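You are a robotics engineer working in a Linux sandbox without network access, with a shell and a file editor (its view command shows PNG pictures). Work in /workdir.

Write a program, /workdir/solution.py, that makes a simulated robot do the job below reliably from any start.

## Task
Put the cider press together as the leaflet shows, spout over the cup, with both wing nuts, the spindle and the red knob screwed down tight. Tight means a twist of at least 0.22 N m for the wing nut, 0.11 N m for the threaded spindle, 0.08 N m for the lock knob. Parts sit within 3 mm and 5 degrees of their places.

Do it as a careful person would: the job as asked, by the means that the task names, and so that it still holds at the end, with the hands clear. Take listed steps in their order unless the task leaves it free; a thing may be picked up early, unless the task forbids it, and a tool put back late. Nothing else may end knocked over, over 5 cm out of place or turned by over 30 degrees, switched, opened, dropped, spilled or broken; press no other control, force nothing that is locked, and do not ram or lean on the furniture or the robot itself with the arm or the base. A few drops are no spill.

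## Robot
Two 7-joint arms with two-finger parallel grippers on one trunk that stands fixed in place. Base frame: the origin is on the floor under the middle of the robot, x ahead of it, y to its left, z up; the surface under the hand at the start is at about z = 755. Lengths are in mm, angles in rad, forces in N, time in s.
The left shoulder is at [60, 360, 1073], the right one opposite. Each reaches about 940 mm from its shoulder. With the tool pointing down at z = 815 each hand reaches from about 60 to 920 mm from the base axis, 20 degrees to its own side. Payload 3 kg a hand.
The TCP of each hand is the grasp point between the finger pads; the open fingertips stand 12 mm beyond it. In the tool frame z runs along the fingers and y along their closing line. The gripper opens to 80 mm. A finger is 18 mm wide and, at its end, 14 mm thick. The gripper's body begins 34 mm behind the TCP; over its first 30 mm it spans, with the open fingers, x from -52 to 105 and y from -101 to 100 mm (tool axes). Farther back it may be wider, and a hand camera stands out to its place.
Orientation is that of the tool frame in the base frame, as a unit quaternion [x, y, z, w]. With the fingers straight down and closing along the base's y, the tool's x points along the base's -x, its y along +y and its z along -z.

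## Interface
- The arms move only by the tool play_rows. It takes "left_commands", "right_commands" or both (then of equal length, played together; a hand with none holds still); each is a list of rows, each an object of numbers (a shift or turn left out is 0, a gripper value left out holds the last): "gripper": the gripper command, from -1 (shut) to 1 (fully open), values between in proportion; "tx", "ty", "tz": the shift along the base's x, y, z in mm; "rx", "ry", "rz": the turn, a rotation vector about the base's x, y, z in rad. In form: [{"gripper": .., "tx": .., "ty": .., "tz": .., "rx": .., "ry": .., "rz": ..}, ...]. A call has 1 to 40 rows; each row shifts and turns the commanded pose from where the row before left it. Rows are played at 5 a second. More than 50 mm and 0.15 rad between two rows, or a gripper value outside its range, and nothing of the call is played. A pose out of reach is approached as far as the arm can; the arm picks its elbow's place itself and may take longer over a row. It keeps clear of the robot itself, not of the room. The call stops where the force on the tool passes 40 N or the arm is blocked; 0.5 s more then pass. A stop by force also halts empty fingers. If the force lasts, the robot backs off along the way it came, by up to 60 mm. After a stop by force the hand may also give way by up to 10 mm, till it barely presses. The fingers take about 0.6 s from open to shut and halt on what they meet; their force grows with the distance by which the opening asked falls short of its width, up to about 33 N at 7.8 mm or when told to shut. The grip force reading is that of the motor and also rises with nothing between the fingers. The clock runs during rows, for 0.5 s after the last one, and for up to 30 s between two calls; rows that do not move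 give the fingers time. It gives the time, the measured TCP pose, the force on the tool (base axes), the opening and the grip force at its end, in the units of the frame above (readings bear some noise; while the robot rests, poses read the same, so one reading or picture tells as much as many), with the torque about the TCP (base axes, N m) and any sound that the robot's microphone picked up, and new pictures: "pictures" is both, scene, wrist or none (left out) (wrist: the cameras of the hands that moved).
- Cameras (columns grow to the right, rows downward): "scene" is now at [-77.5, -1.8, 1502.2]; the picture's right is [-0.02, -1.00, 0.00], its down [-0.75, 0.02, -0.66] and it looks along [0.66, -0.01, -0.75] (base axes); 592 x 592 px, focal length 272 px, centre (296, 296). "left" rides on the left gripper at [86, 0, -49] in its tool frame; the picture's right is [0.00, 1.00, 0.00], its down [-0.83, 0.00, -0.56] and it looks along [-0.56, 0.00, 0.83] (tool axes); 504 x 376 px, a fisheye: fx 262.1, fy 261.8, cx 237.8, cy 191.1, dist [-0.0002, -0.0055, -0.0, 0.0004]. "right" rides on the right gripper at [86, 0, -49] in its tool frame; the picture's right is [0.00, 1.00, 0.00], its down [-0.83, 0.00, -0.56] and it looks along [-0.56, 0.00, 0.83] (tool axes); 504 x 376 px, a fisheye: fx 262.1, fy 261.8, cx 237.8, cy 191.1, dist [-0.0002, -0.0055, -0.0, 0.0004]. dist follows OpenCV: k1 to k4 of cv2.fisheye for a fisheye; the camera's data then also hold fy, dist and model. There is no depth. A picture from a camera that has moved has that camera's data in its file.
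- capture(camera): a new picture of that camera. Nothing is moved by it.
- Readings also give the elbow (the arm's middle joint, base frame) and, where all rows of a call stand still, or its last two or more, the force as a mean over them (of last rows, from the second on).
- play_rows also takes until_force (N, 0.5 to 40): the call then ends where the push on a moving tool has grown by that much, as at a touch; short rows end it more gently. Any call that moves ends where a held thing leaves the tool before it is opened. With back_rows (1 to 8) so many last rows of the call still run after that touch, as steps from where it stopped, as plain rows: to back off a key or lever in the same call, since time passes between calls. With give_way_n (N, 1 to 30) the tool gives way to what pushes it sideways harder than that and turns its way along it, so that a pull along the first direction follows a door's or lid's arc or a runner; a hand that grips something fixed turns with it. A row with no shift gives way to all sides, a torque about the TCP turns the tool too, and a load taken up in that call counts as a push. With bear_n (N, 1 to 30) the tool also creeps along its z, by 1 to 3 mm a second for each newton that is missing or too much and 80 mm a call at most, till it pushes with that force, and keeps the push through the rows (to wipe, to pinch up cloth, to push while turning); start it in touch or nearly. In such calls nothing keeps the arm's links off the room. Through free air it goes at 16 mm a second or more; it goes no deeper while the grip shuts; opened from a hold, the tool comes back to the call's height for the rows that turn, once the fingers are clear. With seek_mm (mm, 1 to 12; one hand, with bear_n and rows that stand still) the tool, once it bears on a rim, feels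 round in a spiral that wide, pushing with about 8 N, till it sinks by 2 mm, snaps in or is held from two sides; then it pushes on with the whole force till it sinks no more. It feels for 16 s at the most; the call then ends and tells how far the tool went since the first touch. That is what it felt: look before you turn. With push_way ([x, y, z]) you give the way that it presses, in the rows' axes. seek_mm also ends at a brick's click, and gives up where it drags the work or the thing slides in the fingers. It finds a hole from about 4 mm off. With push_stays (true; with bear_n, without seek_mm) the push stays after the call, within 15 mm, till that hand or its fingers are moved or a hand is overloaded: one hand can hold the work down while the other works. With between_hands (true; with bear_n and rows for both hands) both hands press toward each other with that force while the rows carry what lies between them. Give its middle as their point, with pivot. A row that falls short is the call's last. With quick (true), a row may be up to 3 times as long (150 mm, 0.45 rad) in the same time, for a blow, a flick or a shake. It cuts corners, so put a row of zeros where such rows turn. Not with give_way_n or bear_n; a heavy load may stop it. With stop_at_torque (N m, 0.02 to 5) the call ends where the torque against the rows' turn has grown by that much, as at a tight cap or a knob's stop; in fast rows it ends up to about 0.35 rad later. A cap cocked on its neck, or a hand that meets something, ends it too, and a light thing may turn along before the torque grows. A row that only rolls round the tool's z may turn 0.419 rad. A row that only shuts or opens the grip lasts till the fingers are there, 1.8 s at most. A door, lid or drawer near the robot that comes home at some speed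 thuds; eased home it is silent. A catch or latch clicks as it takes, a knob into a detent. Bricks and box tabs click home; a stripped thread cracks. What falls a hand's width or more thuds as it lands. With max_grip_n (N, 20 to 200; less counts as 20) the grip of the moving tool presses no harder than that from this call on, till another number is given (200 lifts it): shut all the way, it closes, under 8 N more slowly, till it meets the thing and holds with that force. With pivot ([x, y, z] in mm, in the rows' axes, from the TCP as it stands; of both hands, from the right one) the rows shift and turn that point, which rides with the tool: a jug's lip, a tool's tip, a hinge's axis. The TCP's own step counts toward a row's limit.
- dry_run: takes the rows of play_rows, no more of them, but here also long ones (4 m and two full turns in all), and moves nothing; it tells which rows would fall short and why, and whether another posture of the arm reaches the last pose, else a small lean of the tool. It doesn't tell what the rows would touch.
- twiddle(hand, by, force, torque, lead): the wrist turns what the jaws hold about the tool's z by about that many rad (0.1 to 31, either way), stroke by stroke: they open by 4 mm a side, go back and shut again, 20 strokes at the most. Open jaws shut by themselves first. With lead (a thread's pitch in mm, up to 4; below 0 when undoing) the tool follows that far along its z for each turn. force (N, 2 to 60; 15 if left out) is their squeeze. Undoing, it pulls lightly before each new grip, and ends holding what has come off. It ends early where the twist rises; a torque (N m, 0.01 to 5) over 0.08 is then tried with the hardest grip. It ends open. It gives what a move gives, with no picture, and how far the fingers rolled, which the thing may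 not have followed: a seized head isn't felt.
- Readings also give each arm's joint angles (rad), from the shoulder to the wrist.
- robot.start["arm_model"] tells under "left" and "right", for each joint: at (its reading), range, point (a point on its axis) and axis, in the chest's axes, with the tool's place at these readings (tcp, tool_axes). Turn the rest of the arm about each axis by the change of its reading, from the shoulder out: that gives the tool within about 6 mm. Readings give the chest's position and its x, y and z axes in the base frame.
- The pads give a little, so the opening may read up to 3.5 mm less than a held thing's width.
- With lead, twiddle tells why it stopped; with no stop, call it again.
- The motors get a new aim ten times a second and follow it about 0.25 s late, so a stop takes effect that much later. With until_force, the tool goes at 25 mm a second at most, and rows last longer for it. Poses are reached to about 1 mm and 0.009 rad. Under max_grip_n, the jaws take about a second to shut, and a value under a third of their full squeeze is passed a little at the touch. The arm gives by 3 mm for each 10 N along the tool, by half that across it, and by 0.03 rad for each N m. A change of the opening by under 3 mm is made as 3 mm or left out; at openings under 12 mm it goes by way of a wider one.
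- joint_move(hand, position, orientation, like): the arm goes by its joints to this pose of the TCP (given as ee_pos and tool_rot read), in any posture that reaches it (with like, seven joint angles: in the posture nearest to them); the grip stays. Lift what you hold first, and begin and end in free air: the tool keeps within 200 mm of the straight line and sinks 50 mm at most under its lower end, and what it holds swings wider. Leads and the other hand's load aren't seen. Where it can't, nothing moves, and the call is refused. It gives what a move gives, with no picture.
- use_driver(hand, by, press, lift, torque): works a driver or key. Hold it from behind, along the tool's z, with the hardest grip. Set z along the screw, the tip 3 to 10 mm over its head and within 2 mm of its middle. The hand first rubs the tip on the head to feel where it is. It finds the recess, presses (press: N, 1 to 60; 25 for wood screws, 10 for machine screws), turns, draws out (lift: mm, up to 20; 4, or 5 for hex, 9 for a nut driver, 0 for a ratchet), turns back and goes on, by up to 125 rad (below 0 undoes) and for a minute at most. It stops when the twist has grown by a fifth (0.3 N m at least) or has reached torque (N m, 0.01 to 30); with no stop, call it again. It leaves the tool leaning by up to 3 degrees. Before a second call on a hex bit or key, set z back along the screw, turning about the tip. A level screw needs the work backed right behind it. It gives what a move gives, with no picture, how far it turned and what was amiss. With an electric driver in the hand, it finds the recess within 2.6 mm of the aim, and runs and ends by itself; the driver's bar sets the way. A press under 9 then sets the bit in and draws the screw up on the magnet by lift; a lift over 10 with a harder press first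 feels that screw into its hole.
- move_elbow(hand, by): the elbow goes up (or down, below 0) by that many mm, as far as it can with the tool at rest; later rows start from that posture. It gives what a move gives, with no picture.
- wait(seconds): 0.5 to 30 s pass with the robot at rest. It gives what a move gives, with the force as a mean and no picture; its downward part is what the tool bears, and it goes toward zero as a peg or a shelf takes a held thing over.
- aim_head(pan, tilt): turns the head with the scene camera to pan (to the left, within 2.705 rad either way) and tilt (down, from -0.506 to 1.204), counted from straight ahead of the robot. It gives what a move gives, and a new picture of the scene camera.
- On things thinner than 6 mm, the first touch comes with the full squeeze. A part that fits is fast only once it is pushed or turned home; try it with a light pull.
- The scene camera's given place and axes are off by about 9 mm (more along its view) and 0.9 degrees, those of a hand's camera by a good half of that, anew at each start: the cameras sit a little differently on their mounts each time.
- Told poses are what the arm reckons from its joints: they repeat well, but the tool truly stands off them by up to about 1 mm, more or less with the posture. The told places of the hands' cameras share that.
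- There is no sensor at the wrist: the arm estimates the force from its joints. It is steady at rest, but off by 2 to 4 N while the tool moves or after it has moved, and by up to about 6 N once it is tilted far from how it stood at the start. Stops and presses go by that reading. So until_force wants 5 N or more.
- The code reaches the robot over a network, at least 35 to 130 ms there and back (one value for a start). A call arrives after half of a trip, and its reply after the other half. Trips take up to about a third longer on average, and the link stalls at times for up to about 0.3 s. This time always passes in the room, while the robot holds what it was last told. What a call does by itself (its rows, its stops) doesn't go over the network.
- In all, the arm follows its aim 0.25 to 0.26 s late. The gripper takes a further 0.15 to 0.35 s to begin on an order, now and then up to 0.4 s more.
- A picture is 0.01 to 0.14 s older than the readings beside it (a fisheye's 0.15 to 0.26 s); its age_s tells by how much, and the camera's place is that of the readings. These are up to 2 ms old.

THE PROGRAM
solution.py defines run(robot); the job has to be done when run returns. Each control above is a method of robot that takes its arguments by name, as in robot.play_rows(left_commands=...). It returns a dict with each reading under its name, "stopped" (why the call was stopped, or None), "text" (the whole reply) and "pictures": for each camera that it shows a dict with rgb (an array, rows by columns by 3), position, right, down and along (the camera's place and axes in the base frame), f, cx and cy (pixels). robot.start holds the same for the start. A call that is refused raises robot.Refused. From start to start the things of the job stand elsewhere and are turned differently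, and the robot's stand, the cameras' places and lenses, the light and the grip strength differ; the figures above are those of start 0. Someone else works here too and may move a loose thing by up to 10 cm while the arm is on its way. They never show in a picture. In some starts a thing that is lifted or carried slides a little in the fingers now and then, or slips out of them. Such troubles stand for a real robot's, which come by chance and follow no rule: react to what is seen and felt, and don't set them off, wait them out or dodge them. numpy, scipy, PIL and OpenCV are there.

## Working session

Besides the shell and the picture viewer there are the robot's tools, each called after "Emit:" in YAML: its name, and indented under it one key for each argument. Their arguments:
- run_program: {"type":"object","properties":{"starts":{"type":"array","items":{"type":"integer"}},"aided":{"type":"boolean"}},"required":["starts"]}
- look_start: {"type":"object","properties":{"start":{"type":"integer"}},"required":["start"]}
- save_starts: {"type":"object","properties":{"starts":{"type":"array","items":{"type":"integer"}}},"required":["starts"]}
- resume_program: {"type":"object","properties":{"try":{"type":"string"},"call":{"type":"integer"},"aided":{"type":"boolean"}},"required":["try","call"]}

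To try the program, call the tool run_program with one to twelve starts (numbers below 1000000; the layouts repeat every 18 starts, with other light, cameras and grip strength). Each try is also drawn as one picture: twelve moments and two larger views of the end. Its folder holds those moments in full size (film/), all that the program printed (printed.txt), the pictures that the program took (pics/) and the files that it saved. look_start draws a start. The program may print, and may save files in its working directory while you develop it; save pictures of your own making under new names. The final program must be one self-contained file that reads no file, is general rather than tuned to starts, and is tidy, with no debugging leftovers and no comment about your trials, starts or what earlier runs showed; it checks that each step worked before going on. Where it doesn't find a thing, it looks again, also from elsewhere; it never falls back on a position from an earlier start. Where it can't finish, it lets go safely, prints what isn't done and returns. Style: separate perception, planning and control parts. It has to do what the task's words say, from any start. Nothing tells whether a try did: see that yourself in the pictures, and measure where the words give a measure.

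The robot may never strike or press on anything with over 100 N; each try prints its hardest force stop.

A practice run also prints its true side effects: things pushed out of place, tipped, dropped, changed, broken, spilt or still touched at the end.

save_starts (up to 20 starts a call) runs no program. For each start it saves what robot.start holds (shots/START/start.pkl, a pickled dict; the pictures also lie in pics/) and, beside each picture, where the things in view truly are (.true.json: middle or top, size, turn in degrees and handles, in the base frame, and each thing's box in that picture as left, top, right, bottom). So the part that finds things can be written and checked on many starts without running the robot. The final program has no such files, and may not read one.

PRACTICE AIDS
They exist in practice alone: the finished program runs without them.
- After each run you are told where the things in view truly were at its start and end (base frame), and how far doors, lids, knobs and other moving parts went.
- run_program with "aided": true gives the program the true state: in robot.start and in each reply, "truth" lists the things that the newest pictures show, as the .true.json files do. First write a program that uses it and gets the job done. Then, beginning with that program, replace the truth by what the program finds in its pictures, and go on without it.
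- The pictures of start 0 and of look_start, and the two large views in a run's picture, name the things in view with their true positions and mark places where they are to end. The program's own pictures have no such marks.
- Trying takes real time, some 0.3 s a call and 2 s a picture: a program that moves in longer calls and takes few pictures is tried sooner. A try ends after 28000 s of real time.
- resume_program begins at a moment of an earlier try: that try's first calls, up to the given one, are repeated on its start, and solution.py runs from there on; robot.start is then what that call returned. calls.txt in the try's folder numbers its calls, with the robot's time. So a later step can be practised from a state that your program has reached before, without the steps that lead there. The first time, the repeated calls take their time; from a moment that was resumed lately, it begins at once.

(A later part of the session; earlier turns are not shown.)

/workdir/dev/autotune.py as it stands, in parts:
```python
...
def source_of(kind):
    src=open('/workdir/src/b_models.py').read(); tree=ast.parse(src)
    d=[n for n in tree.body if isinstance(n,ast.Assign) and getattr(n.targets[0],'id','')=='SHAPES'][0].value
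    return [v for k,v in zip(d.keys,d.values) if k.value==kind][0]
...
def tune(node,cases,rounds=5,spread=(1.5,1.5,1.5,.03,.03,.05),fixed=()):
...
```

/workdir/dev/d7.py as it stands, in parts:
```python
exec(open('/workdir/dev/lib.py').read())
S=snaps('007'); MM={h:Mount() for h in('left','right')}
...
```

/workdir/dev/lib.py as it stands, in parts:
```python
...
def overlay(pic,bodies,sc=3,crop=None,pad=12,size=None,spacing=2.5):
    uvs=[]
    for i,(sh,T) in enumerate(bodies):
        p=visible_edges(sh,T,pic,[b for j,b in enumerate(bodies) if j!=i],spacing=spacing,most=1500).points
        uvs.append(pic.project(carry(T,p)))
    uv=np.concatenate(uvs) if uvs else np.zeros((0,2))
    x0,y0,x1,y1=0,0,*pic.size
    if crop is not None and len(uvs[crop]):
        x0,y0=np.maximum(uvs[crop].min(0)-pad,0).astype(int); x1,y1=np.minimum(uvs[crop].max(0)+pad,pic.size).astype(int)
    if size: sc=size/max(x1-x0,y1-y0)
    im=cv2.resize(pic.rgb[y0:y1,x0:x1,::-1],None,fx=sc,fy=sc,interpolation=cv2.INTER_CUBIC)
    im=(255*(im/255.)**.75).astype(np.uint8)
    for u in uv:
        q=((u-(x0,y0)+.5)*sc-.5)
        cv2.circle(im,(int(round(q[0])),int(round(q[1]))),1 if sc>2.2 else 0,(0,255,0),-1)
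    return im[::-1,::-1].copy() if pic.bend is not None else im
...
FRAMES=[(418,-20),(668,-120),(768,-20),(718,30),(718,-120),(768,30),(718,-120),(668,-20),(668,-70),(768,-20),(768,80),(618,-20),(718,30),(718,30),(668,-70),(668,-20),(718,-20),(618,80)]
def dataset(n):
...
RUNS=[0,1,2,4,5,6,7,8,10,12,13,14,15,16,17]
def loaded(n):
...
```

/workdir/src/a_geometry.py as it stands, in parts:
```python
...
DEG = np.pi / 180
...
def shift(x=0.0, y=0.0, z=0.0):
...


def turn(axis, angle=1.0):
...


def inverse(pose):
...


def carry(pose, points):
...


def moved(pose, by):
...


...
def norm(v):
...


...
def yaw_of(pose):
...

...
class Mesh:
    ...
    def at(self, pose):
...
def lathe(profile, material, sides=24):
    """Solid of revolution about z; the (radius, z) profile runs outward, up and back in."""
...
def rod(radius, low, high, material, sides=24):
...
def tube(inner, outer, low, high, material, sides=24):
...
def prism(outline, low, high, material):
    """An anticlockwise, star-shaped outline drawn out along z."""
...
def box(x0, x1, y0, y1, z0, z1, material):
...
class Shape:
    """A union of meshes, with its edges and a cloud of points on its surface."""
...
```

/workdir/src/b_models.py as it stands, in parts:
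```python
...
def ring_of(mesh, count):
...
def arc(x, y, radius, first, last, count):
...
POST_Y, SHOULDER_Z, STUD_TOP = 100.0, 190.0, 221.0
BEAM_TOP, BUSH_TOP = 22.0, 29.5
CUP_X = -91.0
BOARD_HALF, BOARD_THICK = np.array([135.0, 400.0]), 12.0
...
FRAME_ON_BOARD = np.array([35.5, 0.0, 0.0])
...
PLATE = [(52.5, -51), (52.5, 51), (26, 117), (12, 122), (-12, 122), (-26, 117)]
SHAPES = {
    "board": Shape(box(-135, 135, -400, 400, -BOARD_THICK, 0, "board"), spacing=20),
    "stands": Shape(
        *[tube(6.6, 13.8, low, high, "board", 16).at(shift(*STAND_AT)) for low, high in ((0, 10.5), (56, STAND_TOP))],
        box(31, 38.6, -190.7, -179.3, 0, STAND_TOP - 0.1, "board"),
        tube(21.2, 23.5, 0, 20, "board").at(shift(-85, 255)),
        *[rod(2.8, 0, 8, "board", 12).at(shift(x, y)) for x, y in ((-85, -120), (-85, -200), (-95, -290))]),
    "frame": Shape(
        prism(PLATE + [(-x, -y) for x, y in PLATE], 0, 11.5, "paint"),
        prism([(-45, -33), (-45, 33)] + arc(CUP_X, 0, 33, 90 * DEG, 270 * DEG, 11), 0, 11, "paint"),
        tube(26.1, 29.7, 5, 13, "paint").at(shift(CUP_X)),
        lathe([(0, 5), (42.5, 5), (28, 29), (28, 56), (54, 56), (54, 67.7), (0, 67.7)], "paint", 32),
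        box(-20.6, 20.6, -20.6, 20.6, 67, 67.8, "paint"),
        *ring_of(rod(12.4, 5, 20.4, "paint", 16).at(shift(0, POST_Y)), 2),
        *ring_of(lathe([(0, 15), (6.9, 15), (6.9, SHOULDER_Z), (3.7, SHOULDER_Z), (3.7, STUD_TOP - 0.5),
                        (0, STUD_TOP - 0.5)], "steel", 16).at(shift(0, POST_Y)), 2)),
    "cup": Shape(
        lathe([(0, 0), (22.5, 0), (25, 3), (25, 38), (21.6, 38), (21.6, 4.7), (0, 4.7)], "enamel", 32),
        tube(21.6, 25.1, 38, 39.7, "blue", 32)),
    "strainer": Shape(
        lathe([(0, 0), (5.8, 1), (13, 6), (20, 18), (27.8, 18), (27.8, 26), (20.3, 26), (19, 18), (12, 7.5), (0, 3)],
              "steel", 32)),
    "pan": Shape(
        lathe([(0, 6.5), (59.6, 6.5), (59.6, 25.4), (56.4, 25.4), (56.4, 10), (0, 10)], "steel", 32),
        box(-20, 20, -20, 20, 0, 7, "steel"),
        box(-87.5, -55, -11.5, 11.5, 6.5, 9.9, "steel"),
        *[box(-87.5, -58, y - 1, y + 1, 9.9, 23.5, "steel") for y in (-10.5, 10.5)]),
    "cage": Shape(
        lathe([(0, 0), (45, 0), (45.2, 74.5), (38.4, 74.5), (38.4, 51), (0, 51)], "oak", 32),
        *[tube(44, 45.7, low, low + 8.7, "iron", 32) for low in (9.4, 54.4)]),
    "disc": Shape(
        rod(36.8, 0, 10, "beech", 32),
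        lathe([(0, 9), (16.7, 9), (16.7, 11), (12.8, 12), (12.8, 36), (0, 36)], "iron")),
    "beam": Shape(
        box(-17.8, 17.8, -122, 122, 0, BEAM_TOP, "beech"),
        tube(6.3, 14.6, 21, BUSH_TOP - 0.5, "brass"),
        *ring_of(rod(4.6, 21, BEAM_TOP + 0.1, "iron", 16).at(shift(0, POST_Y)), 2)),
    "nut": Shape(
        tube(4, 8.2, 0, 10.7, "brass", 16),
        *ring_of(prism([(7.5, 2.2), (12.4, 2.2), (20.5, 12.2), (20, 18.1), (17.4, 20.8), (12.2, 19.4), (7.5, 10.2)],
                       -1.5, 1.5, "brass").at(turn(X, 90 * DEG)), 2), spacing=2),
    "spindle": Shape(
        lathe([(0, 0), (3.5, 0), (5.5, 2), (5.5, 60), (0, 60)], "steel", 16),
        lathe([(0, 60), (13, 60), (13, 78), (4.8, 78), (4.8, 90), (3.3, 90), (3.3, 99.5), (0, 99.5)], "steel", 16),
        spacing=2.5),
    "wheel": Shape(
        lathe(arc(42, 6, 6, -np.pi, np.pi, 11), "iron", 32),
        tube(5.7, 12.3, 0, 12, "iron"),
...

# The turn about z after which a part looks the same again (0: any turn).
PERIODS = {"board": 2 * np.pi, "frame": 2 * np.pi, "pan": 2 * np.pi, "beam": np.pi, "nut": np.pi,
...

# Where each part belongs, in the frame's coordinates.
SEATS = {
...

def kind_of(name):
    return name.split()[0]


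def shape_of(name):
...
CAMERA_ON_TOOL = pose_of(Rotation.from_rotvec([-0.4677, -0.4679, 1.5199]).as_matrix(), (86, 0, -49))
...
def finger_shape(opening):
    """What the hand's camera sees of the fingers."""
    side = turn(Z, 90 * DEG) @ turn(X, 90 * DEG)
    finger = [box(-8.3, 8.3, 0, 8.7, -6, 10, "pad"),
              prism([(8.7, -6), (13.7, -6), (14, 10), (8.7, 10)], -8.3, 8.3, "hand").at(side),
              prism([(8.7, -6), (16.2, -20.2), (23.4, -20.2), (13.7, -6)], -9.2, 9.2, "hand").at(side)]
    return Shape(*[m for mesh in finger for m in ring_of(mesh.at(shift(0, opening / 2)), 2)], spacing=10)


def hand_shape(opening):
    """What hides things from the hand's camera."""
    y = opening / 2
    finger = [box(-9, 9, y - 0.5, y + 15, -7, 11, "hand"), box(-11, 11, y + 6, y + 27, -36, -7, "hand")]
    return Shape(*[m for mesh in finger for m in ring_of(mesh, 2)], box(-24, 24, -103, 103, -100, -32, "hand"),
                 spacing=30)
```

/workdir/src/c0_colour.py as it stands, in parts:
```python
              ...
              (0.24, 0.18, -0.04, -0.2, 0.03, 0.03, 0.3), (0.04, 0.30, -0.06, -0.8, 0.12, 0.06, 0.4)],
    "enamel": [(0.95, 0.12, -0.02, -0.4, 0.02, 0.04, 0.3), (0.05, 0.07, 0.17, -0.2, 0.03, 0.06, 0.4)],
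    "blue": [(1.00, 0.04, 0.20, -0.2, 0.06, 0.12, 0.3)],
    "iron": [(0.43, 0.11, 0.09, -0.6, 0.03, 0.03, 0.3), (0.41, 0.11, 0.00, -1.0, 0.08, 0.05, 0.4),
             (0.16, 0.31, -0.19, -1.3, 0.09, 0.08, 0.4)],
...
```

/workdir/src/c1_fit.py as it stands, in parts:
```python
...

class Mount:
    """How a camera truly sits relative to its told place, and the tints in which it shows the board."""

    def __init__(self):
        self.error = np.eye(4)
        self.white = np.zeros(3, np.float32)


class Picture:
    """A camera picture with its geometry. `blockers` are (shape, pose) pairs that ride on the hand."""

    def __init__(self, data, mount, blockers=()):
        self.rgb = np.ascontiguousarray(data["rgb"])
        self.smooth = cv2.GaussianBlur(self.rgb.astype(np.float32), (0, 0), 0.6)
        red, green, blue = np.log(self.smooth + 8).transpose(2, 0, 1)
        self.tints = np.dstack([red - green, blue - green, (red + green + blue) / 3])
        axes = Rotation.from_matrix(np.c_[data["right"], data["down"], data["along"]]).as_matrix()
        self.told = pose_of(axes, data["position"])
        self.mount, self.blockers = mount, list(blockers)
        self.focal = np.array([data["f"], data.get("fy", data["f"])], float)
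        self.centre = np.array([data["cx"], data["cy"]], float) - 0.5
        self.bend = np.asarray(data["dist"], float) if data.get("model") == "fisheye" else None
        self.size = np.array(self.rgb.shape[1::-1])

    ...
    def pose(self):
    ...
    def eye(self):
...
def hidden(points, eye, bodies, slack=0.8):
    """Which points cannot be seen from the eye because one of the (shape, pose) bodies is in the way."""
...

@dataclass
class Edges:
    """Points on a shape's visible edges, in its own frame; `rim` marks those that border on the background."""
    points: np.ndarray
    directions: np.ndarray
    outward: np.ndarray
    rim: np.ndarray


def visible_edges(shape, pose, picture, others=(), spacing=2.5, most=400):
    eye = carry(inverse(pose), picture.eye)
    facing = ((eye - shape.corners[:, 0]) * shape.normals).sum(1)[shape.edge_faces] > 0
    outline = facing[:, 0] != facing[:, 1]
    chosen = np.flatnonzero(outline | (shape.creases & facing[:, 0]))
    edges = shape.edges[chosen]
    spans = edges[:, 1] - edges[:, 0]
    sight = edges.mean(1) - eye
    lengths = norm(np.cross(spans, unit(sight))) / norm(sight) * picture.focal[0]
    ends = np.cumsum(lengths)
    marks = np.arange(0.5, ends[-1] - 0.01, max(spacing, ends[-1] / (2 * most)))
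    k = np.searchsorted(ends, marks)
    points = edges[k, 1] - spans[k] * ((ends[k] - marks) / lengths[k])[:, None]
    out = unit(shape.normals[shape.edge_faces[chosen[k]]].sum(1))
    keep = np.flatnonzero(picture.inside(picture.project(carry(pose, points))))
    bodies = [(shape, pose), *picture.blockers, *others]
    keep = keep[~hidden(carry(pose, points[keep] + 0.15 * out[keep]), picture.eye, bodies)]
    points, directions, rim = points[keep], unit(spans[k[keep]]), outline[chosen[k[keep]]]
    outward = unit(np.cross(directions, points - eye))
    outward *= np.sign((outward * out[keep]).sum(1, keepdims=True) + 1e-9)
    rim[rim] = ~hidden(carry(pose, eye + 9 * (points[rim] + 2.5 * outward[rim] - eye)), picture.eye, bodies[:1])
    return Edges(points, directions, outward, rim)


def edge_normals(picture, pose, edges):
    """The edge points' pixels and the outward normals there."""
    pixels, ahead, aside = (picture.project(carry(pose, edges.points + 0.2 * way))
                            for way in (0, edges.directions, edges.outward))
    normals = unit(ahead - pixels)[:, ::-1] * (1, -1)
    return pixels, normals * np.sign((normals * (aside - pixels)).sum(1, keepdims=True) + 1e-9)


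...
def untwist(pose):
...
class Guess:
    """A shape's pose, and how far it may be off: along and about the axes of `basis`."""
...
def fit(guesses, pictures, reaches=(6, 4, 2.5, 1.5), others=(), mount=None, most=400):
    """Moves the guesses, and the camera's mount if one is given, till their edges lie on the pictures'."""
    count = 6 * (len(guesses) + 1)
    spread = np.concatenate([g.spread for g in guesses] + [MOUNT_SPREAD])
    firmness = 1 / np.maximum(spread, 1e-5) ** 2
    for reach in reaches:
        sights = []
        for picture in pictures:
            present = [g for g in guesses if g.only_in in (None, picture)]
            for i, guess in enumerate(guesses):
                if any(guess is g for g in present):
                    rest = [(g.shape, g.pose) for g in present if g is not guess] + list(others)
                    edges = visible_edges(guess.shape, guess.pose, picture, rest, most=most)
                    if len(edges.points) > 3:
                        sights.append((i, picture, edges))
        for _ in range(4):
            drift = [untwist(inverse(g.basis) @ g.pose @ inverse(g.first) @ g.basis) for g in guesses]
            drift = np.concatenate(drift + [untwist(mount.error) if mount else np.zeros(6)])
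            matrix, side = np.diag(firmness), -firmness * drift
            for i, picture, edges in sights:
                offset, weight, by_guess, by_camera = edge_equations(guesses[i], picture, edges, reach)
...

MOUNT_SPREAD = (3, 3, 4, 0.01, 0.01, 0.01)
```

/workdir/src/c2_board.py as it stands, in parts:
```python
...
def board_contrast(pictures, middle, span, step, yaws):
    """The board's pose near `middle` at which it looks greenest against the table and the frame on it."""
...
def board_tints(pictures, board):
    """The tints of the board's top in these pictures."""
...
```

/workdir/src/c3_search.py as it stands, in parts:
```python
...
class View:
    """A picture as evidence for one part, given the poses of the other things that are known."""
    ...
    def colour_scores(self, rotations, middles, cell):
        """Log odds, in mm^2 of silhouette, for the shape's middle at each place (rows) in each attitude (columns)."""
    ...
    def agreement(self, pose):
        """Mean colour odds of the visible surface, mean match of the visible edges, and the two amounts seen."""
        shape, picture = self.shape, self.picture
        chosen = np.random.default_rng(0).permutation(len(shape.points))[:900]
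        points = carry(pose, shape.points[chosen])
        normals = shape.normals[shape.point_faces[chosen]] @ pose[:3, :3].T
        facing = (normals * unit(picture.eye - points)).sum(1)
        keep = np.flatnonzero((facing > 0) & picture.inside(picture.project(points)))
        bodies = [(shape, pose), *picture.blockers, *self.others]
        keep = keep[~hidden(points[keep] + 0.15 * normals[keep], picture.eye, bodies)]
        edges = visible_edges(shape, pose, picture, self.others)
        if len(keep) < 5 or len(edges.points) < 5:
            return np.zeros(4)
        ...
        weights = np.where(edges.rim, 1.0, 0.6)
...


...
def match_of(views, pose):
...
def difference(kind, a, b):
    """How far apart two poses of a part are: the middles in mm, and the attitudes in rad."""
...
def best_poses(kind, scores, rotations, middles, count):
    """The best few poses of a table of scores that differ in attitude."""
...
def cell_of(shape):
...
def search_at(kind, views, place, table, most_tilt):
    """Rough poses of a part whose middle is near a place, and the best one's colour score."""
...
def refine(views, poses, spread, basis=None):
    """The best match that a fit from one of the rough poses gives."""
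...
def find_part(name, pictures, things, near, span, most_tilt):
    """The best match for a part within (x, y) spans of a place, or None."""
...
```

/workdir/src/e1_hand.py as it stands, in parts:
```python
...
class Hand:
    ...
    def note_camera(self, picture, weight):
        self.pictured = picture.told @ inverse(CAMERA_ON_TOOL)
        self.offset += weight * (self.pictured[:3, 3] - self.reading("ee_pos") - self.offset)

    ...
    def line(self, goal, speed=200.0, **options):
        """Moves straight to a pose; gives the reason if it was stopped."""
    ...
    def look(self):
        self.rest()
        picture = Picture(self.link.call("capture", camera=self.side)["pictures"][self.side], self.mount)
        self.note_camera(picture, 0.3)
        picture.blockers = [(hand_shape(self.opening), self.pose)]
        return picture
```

View /workdir/tmp/a.png

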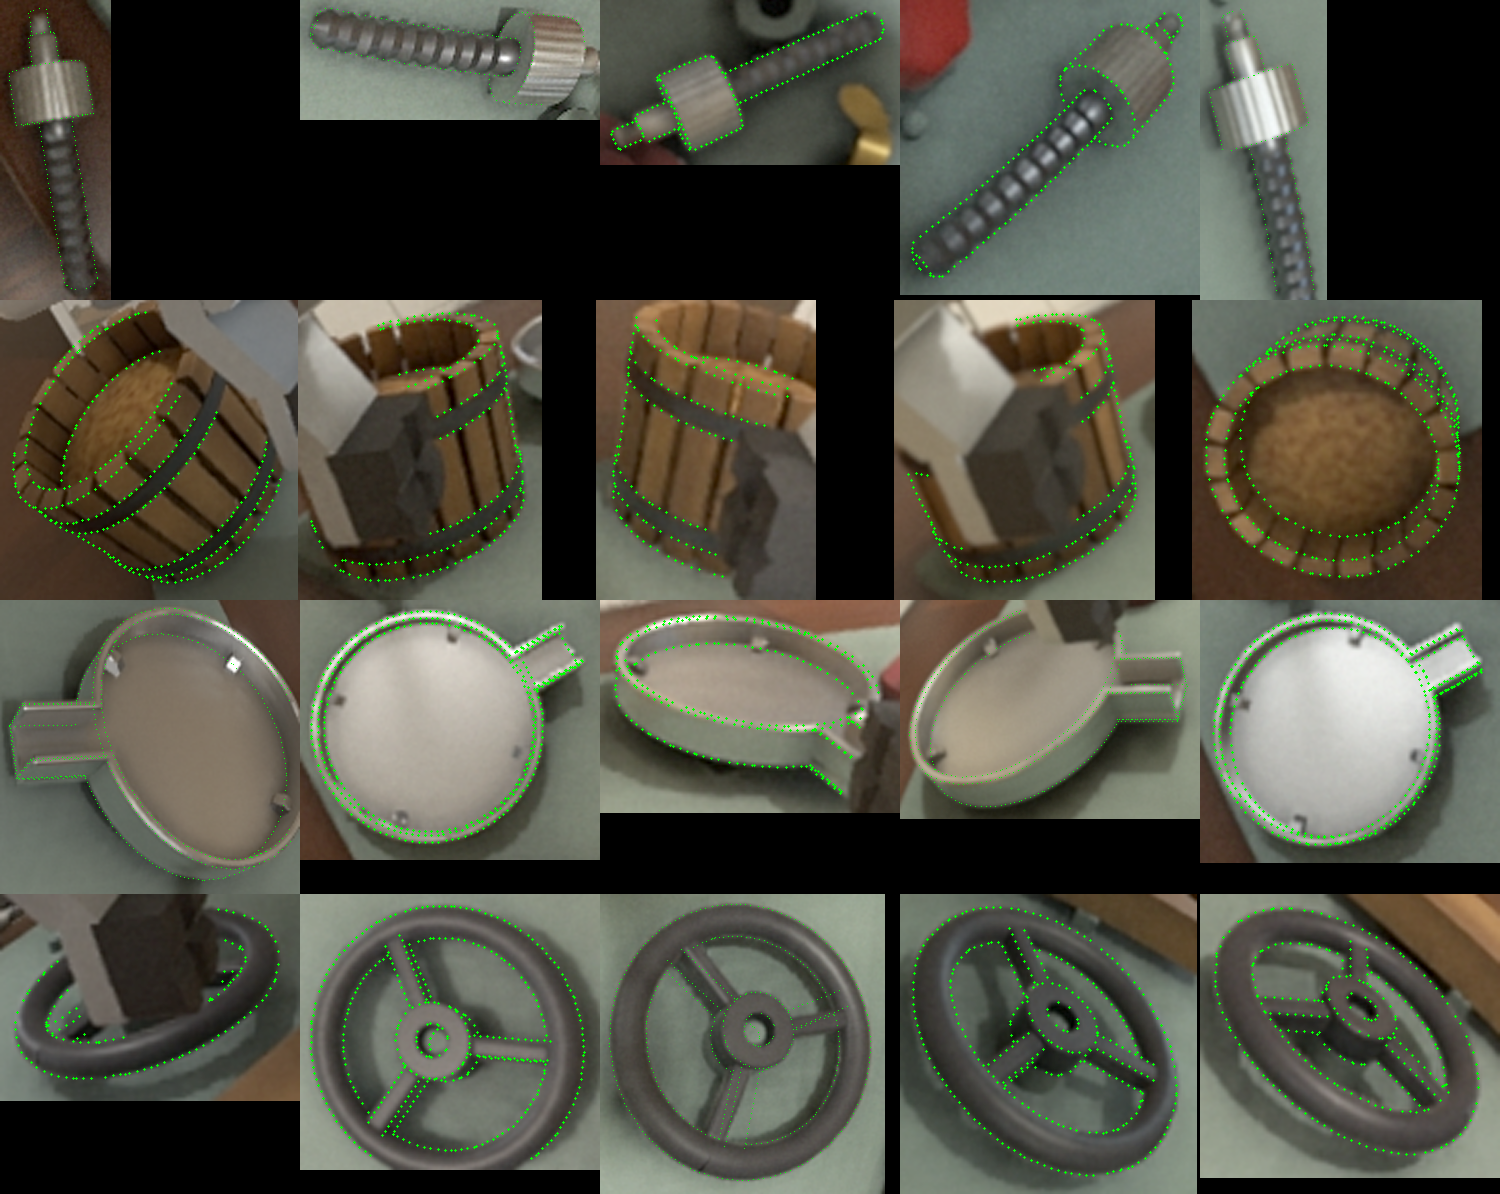

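```bash
cd /workdir; python3 - <<'E'
p='/workdir/src/b_models.py'; s=open(p).read()
i=s.index('    "frame": Shape('); j=s.index('# The turn about z')
s=s[:i]+'''    "frame": Shape(
        prism(PLATE + [(-x, -y) for x, y in PLATE], 0, 11.7, "paint"),
        prism([(-45, -33.4), (-45, 33.4)] + arc(CUP_X, 0, 33.4, 90 * DEG, 270 * DEG, 11), 0, 10.8, "paint"),
        tube(26.3, 29.6, 5, 13.4, "paint").at(shift(CUP_X)),
        lathe([(0, 5), (42.5, 5), (28, 29), (28, 56), (54, 56), (54, 67.5), (0, 67.5)], "paint", 32),
        box(-20.6, 20.6, -20.6, 20.6, 67, 67.6, "paint"),
        *ring_of(rod(12.9, 5, 20.3, "paint", 16).at(shift(0, POST_Y)), 2),
        *ring_of(lathe([(0, 15), (6.8, 15), (6.8, SHOULDER_Z), (3.7, SHOULDER_Z), (3.7, STUD_TOP), (0, STUD_TOP)],
                       "steel", 16).at(shift(0, POST_Y)), 2)),
    "cup": Shape(
        lathe([(0, 0), (22.5, 0), (25, 2.5), (25, 39.9), (21.5, 39.9), (21.5, 4.6), (0, 4.6)], "enamel", 32),
        spacing=3),
    "strainer": Shape(
        lathe([(0, 0), (5.8, 1), (13, 6), (20, 18), (27.7, 18), (27.7, 26.1), (20.2, 26.1), (19, 18), (12, 7.5),
               (0, 3)], "steel", 32), spacing=2.5),
    "pan": Shape(
        lathe([(0, 7.1), (59.8, 7.1), (59.8, 25.3), (56.3, 25.3), (56.3, 10.2), (0, 10.2)], "steel", 32),
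        box(-20, 20, -20, 20, 0, 7.5, "steel"),
        box(-87.3, -55, -11.4, 11.4, 7.1, 9.5, "steel"),
        *[box(-87.3, -58, y - 0.7, y + 0.7, 9.5, 24.8, "steel") for y in (-10.7, 10.7)],
        *ring_of(box(47, 53, -2.8, 2.8, 9.9, 16, "steel").at(turn(Z, 45 * DEG)), 4)),
    "cage": Shape(
        lathe([(0, 0), (44.7, 0), (45.5, 74.8), (38.4, 74.8), (38.4, 51.3), (0, 51.3)], "oak", 32),
        *[tube(44, 45.9, low, low + 8.8, "iron", 32) for low in (9.5, 54.6)]),
    "disc": Shape(
        rod(36.8, 0, 10, "beech", 32),
        lathe([(0, 9), (16.8, 9), (16.8, 10.6), (12.8, 12.3), (12.8, 36), (0, 36)], "iron"), spacing=3),
    "beam": Shape(
        box(-17.9, 17.9, -121.9, 121.9, 0, BEAM_TOP, "beech"),
        tube(6.3, 14.6, 21, BUSH_TOP, "brass"),
        *ring_of(rod(4.5, 21, BEAM_TOP + 0.1, "iron", 16).at(shift(0, POST_Y)), 2)),
    "nut": Shape(
        tube(4.3, 8, 0, 10.6, "brass", 16),
        *ring_of(prism([(7.4, 2.3), (12.5, 2.3), (20.5, 12.1), (19.9, 18.1), (17.4, 20.8), (12.1, 19.5), (7.4, 10.3)],
                       -1.2, 1.2, "brass").at(turn(X, 90 * DEG)), 2), spacing=1.6),
    "spindle": Shape(
        lathe([(0, 0), (3.5, 0), (5.4, 2.1), (5.4, 60.2), (13, 60.2), (13, 78.2), (4.6, 78.2), (4.6, 90), (3.2, 90),
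               (3.2, 99.5), (0, 99.5)], "steel", 16), spacing=2.2),
    "wheel": Shape(
        lathe(arc(41.9, 5.9, 5.9, -np.pi, np.pi, 11), "iron", 32),
        tube(5.5, 12.8, 0, 11.8, "iron"),
        *ring_of(box(8, 40, -3.2, 3.2, 2.5, 9.3, "iron"), 3), spacing=3),
    "knob": Shape(
        lathe([(0, 0), (8.5, 0), (8.5, 12.4), (11.5, 12.4), (14.9, 14), (14.9, 24.3), (12.8, 27.3), (7, 29.3), (0, 30)],
              "red"), spacing=2),
}

'''+s[j:]
s=s.replace("BEAM_TOP, BUSH_TOP = 22.0, 29.5","BEAM_TOP, BUSH_TOP = 22.0, 29.2")
open(p,'w').write(s)
p='/workdir/src/c0_colour.py'; s=open(p).read()
s=s.replace('''    "blue": [(1.00, 0.04, 0.20, -0.2, 0.06, 0.12, 0.3)],\n''','').replace("(0.95, 0.12, -0.02, -0.4, 0.02, 0.04, 0.3), (0.05, 0.07, 0.17, -0.2, 0.03, 0.06, 0.4)","(0.85, 0.12, -0.02, -0.3, 0.03, 0.04, 0.4), (0.15, 0.05, 0.18, -0.2, 0.05, 0.11, 0.4)")
open(p,'w').write(s)
E
cat > dev/t10.py <<'E'
import sys; sys.path.insert(0,'/workdir/dev')
from autotune import *
cases=[];bc=[]
for n in RUNS:
    M,P,tr=dataset(n)
    for side in M:
        pics=[p for p in P if p.side==side and p.tag=='survey']
        B=shift(FRAMES[n][0]-3,FRAMES[n][1],767); M[side].white=board_tints(pics,B)
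        gf=Guess(SHAPES['frame'],B@shift(*FRAME_ON_BOARD),(3,3,.5,.001,.001,.03))
        fit([gf],pics,(12,9,6,4,3,2,1.5),mount=M[side])
        p=pics[0]; bc.append([pics[1],gf.pose@shift(*-FRAME_ON_BOARD),[(gf.shape,gf.pose)],None]); p.blockers=[]; cases.append([p,p.tool,[],None])
side=turn(Z,90*DEG)@turn(X,90*DEG)
src='''Shape(*[m for mesh in [box(-8.7,8.7,0,8.6,-6,10,"pad"),prism([(8.6,-6),(13.7,-6),(14,10.1),(8.6,10.1)],-8.8,8.8,"hand").at(side),prism([(8.6,-6),(16.2,-20.2),(23.4,-20.2),(13.7,-6)],-9.5,9.5,"hand").at(side)] for m in ring_of(mesh.at(shift(0,40)),2)],spacing=10)'''
import autotune; autotune.side=side
sh=tune(ast.parse(src,mode='eval').body,cases,spread=(1.5,.5,1.5,.003,.003,.003))
d=np.array([untwist(inverse(c[1])@c[4].pose) for c in cases]); print(d.mean(0),d.std(0))
print(np.mean([untwist(c[0].mount.error) for c in cases],0)*(1,1,1,1e3,1e3,1e3))
tune(ast.parse('Shape(box(-135,135,-400,400,-12,0.01,"board"),spacing=20)',mode='eval').body,bc,spread=(1.5,1.5,.2,.001,.001,.003))
E
python3 dev/t10.py; python3 dev/autotune.py pan
```

```text
30 cases 0.49: 8.7>9.0 8.6>8.9 6>5.4 10>9.8 13.7>14.0 14>13.8 10.1>9.2 8.8>9.5 16.2>15.5 20.2>20.1 23.4>24.0 9.5>10.0 40>39.9
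[ 0.1   0.14 -0.15 -0.    0.    0.  ] [0.47 0.37 0.59 0.   0.   0.  ]
[ 0.37 -0.44 -2.57  0.11  0.62 -1.91]
30 cases 0.69: 135>134.9 400>400.5? 12>8.2? 0.01>-2.5?
pan 45 cases 0.61: 7.1>7.5 59.8>59.7 25.3>25.3 56.3>56.2 10.2>10.6? 20>20.0? 7.5>7.5? 87.3>87.0 55>55.0? 11.4>11.1 9.5>8.2? 58>58.0? 0.7>0.3 24.8>25.6? 10.7>10.6 47>47.0? 53>53.4? 2.8>2.8? 9.9>10.2? 16>15.9?
```

```bash
cd /workdir; python3 - <<'E'
p='/workdir/src/b_models.py'; s=open(p).read()
s=s.replace('Shape(box(-135, 135, -400, 400, -BOARD_THICK, 0, "board"), spacing=20)','Shape(box(-135, 135, -400.3, 400.3, -9, -2.2, "board"), spacing=20)')
s=s.replace('''        *[box(-87.3, -58, y - 0.7, y + 0.7, 9.5, 24.8, "steel") for y in (-10.7, 10.7)],''','''        *[box(-87.1, -58, y - 0.6, y + 0.6, 9, 25.3, "steel") for y in (-10.6, 10.6)],''').replace("box(-87.3, -55, -11.4, 11.4, 7.1, 9.5,","box(-87.1, -55, -11.2, 11.2, 7.3, 9,").replace("(0, 7.1), (59.8, 7.1), (59.8, 25.3), (56.3, 25.3), (56.3, 10.2), (0, 10.2)","(0, 7.3), (59.8, 7.3), (59.8, 25.3), (56.3, 25.3), (56.3, 10.4), (0, 10.4)")
i=s.index('    finger = [box(-8.3'); j=s.index('    return Shape(*[m for mesh in finger for m in ring_of(mesh.at')
s=s[:i]+'''    finger = [box(-9, 9, 0, 8.9, -5.4, 9.8, "pad"),
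              prism([(8.9, -5.4), (14, -5.4), (13.8, 9.2), (8.9, 9.2)], -9.5, 9.5, "hand").at(side),
              prism([(8.9, -5.4), (15.5, -20.1), (24, -20.1), (14, -5.4)], -10, 10, "hand").at(side)]
'''+s[j:]
s=s.replace('''[box(-9, 9, y - 0.5, y + 15, -7, 11, "hand"), box(-11, 11, y + 6, y + 27, -36, -7, "hand")]''','''[box(-9.8, 9.8, y - 0.3, y + 15, -6.3, 11, "hand"), box(-11, 11, y + 7, y + 27, -36, -6, "hand")]''')
i=s.index('# Where each part belongs'); j=s.index('def kind_of')
s=s[:i]+'''

@dataclass
class Seat:
    """Where a part belongs: on which host and where on the frame."""
    host: str
    place: tuple
    lead_in: float  # how far over its place the part first meets its host
    pitch: float = 0.0  # of its thread, if it is screwed on
    travel: float = 0.0  # how far the thread draws it down

    @property
    def pose(self):
        return shift(*self.place)


# In the leaflet's order.
SEATS = {
    "cup": Seat("frame", (CUP_X, 0, 11.5), 2),
    "strainer": Seat("cup", (CUP_X, 0, 33.5), 18),
    "pan": Seat("frame", (0, 0, 60.5), 7),
    "cage": Seat("pan", (0, 0, 71), 15),
    "disc": Seat("cage", (0, 0, 122.3), 24),
    "beam": Seat("frame", (0, 0, SHOULDER_Z), 31),
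    "nut 1": Seat("frame", (0, -POST_Y, SHOULDER_Z + BEAM_TOP), 9, 1.25, 7.5),
    "nut 2": Seat("frame", (0, POST_Y, SHOULDER_Z + BEAM_TOP), 9, 1.25, 7.5),
    "spindle": Seat("beam", (0, 0, 164.5), 55, 1.75, 10),
    "wheel": Seat("spindle", (0, 0, 243), 22),
    "knob": Seat("wheel", (0, 0, 256), 8, 1.0, 6),
}


@dataclass
class Grip:
    """A way to hold a part: the pads meet it about `contact`, closing along an axis that `spins` turn about z."""
    contact: tuple
    closing: np.ndarray
    width: float
    spins: tuple
    most_lean: float  # of the fingers from the part's axis, about the closing axis, in degrees
    inset: float = 5.0  # of the contact beyond the TCP
    play: float = 15.0  # added to the width for going on and off


ROUND = tuple(range(0, 180, 15))
GRIPS = {
    "frame": Grip((CUP_X - 4, 0, 6), Y, 66.5, (0,), 30, 7.5, 13),
    "cup": Grip((0, 0, 26), Y, 50, ROUND, 90),
    "strainer": Grip((0, 0, 22.5), Y, 55.4, ROUND, 90, 6),
    "pan": Grip((58, 0, 19), X, 4.5, (0, 20, -20, 70, -70, 90, -90, 110, -110, 118, -118, 153, -153), 20, 5, 18),
    "cage": Grip((42, 0, 63), X, 7, tuple(range(0, 360, 15)), 30, 4, 19),
    "disc": Grip((0, 0, 27), Y, 25.6, ROUND, 70),
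    "beam": Grip((0, 0, 11), X, 35.8, (0,), 40, 3),
    "nut": Grip((0, 0, 14.5), X, 41, (0,), 120, 4, 11),
    "spindle": Grip((0, 0, 69), Y, 26, ROUND, 110, 3),
    "wheel": Grip((17.5, 0, 6), X, 60.6, (0, 120, 240), 20, 7, 10),
    "knob": Grip((0, 0, 19.5), Y, 29.8, ROUND, 110, 4),
}


'''+s[j:]
open(p,'w').write(s)

p='/workdir/src/c1_fit.py'; s=open(p).read()
s=s.replace("    bodies = [(shape, pose), *picture.blockers, *others]\n    keep = keep[~hidden(carry(pose, points[keep] + 0.15","    bodies = [(shape, pose), *others]\n    keep = keep[~hidden(carry(pose, points[keep] + 0.15")
s=s.replace("rest = [(g.shape, g.pose) for g in present if g is not guess] + list(others)","rest = [(g.shape, g.pose) for g in present if g is not guess] + list(others)\n                    rest += [] if guess.only_in else picture.blockers")
s=s.replace('''

MOUNT_SPREAD = (3, 3, 4, 0.01, 0.01, 0.01)
''','')
s=s.replace('''class Mount:
    """How a camera truly sits relative to its told place, and the tints in which it shows the board."""
''','''class Mount:
    """How a camera truly sits relative to its told place, and the tints in which it shows the board."""

    SPREAD = (3.5, 3.5, 5.5, 0.006, 0.006, 0.006)
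''').replace("[MOUNT_SPREAD]","[Mount.SPREAD]")
s=s.replace('''    """A camera picture with its geometry. `blockers` are (shape, pose) pairs that ride on the hand."""

    def __init__(self, data, mount, blockers=()):''','''    """A camera picture with its geometry; for a hand's camera, `opening` is that of the fingers in it."""

    def __init__(self, data, mount, opening=None):''')
s=s.replace("        self.mount, self.blockers = mount, list(blockers)\n","""        self.mount, self.opening = mount, opening
        self.tool = self.told @ inverse(CAMERA_ON_TOOL)
        self.blockers = [] if opening is None else [(hand_shape(opening), self.tool)]
""")
open(p,'w').write(s)

p='/workdir/src/c3_search.py'; s=open(p).read()
s=s.replace("edges = visible_edges(shape, pose, picture, self.others)","edges = visible_edges(shape, pose, picture, bodies[1:])")
s+='''

def track(name, pictures, things, spread, at=None):
    """The match that a fit from a thing's known pose gives; `at` is the point of it that matters most."""
    views = [View(picture, name, things) for picture in pictures]
    return refine(views, [things[name]], spread, None if at is None else shift(*at))


def find_held(name, picture, things, expected):
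    """The match for a part between the fingers, which may have slid or swung from its expected place in the tool."""
    kind, tool = kind_of(name), picture.tool
    view, shape = View(picture, name, things), shape_of(name)
    pads = tool @ shift(0, 0, 3)
    spread = (2, 0.5, 2, 0.15 if kind == "nut" else 0.02, 0.1, 0.03)
    match = refine([view], [tool @ expected], spread, pads)
    angles = np.arange(-12, 13) * 7.5 * DEG
    swung = np.array([pads @ turn(Y, angle) @ shift(0, 0, -3) @ expected for angle in angles])
    centres = swung[:, :3, :3] @ shape.middle + swung[:, :3, 3]
    cell = cell_of(shape)
    steps = np.arange(-1, 1.01, 0.1) * (14 + norm(centres[12] - pads[:3, 3]))
    middles = centres[12] + np.array([(x, 0, z) for x in steps for z in steps]) @ tool[:3, :3].T
    scores = view.colour_scores(swung[:, :3, :3], middles, cell) / (shape.area / 4)
    scores -= 0.002 * norm(middles[:, None] - centres) ** 2 + 0.1 * abs(angles)
    rival = refine([view], best_poses(kind, scores, swung[:, :3, :3], middles, 3), (4, 0.5, 4, *spread[3:]), pads)
    return rival if rival.score > match.score + 0.25 else match


def calibrate(pictures, board):
    """Sets a hand camera's mount by its pictures of board, frame and fingers; gives the poses of the two."""
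    mount = pictures[0].mount
    board = board_contrast(pictures, board[:3, 3], 60, 6, yaw_of(board) + np.arange(-4, 5) * DEG)[0]
    mount.white = board_tints(pictures, board)
    views = [View(picture, "frame", {"board": board}) for picture in pictures]
    place = carry(board, FRAME_ON_BOARD + SHAPES["frame"].middle)
    frame = search_at("frame", views, place, board[2, 3] - BOARD_THICK, 0)[0][0]
    frame[2, 3] = board[2, 3]
    level = (10, 10, 1, 0.001, 0.001, 0.1)
    guesses = [Guess(SHAPES["board"], board, level),
               Guess(SHAPES["frame"], frame, level, odds={view.picture: view.any_odds for view in views})]
    fit(guesses, pictures, (12, 9, 6, 4, 3, 2), mount=mount)
    fingers = [Guess(finger_shape(p.opening), p.tool, (0.3, 0.3, 0.3, 0.001, 0.001, 0.001), p.tool, p) for p in pictures]
    fit(guesses + fingers, pictures, (4, 3, 2, 1.5), mount=mount)
    return guesses[0].pose, match_of(views, guesses[1].pose)
'''
open(p,'w').write(s)
p='/workdir/src/e1_hand.py'; s=open(p).read()
s=s.replace("self.pictured = picture.told @ inverse(CAMERA_ON_TOOL)","self.pictured = picture.tool")
s=s.replace('''["pictures"][self.side], self.mount)
        self.note_camera(picture, 0.3)
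        picture.blockers = [(hand_shape(self.opening), self.pose)]
''','''["pictures"][self.side], self.mount, self.opening)
        self.note_camera(picture, 0.3)
''')
open(p,'w').write(s)
p='/workdir/dev/lib.py'; s=open(p).read()
s=s.replace("[b for j,b in enumerate(bodies) if j!=i],spacing","pic.blockers+[b for j,b in enumerate(bodies) if j!=i],spacing")
open(p,'w').write(s)
E
cat > dev/t7.py <<'E'
import sys; sys.path.insert(0,'/workdir/dev')
from lib import *
for n in map(int,sys.argv[1:]) if len(sys.argv)>1 else RUNS:
    M,P,tr,T=loaded(n); t0=time.time(); S=[p for p in P if p.tag=='survey']; line=[]
    for side in M:
        M[side].error=np.eye(4); B,m=calibrate([p for p in S if p.side==side],moved(T['board'],(25,-30,0))); line.append(f"{np.round(m.pose[:3,3]-(FRAMES[n][0]+32.5,FRAMES[n][1],767),1)} {m.edges:.2f}")
    known={'board':B,'frame':m.pose,'stands':B}
    for name in ['pan','beam','cage','wheel','cup','disc','strainer','knob','spindle','nut 1','nut 2']:
        k=kind_of(name); t=time.time()
        m=find_part(name,S,known,B[:3,3],(240,500),0 if k in('pan','beam','wheel') else np.pi)
        if m is None: line.append(f'{name} NONE'); continue
        known[name]=m.pose
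        d=min((difference(k,m.pose,T[a]) for a in T if kind_of(a)==k),default=(-1,-1))
        if d[0]>4 or d[1]>.27 or m.edges<.45: line.append(f"{k} {m.colour:.1f}/{m.edges:.2f} {d[0]:.0f}mm {d[1]/DEG:.0f}d")
    pickle.dump((known,{s:(M[s].error,M[s].white) for s in M}),open(f'/workdir/tmp/known{n}.pkl','wb'))
    print(n,'|'.join(line),'%.0fs'%(time.time()-t0),flush=True)
E
cat > dev/par.sh <<'E'
export OMP_NUM_THREADS=1 OPENBLAS_NUM_THREADS=1; cd /workdir; (python3 dev/$1 0 1 2 4 5 6 7 8 > tmp/o1 2>&1 &  python3 dev/$1 10 12 13 14 15 16 17 > tmp/o2 2>&1; wait); cat tmp/o1 tmp/o2
E
sh dev/par.sh t7.py
```

```text
0 [ 1.  -1.2 -0.1] 0.62|[ 0.5  1.1 -0.5] 0.54|knob 1.5/0.67 3mm 18d|spindle 1.9/0.41 -1mm -57d 29s
1 [ 0.4 -2.1 -0. ] 0.61|[-1.9  0.  -0.3] 0.49|spindle 1.6/0.43 2mm 6d 27s
2 [-0.3 -1.2 -1. ] 0.63|[ 0.2 -0.8 -1.4] 0.51 26s
4 [ 0.6 -0.  -0.1] 0.63|[ 0.9 -1.1 -0.4] 0.60|strainer 1.9/0.77 4mm 3d 25s
5 [-0.7 -0.  -0.3] 0.54|[ 1.  -0.1 -0.9] 0.59|spindle 1.5/0.45 2mm 162d 27s
6 [-1.2  0.8 -1.5] 0.62|[ 1.   1.6 -0.7] 0.46|cup 1.8/0.58 6mm 2d|spindle 1.6/0.44 3mm 1d|nut 0.9/0.48 94mm 170d 26s
7 [ 0.  -0.2 -0.5] 0.61|[ 0.1  0.9 -0. ] 0.52|knob 1.9/0.57 6mm 146d 27s
8 [-1.4 -1.3 -1.8] 0.60|[-0.2  2.5 -0.8] 0.52 26s
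10 [ 0.   0.  -0.7] 0.60|[-0.2 -0.4 -1. ] 0.59|nut 0.5/0.37 1mm 34d 30s
12 [-0.2  0.  -0.9] 0.60|[ 0.1 -0.4 -0.7] 0.51 27s
13 [ 0.1  0.4 -0.5] 0.50|[-0.4 -1.1  0. ] 0.52|spindle 1.6/0.33 2mm 6d 26s
14 [-0.6 -0.3 -1.1] 0.60|[-0.5  1.1  0.5] 0.48|spindle 1.6/0.31 3mm 2d 27s
15 [-0.2 -0.3 -0.8] 0.57|[-0.2 -1.3 -0.8] 0.53|spindle 1.6/0.44 2mm 4d 27s
16 [ 0.1  0.1 -0.7] 0.63|[ 1.  -0.2 -0.4] 0.55 25s
17 [-0.7  1.  -0.9] 0.56|[ 0.8 -0.9  0.1] 0.48|strainer 1.8/0.68 6mm 3d|knob 1.8/0.64 5mm 29d|spindle 1.6/0.31 540mm 8d|nut 1.6/0.65 4mm 5d 24s
```

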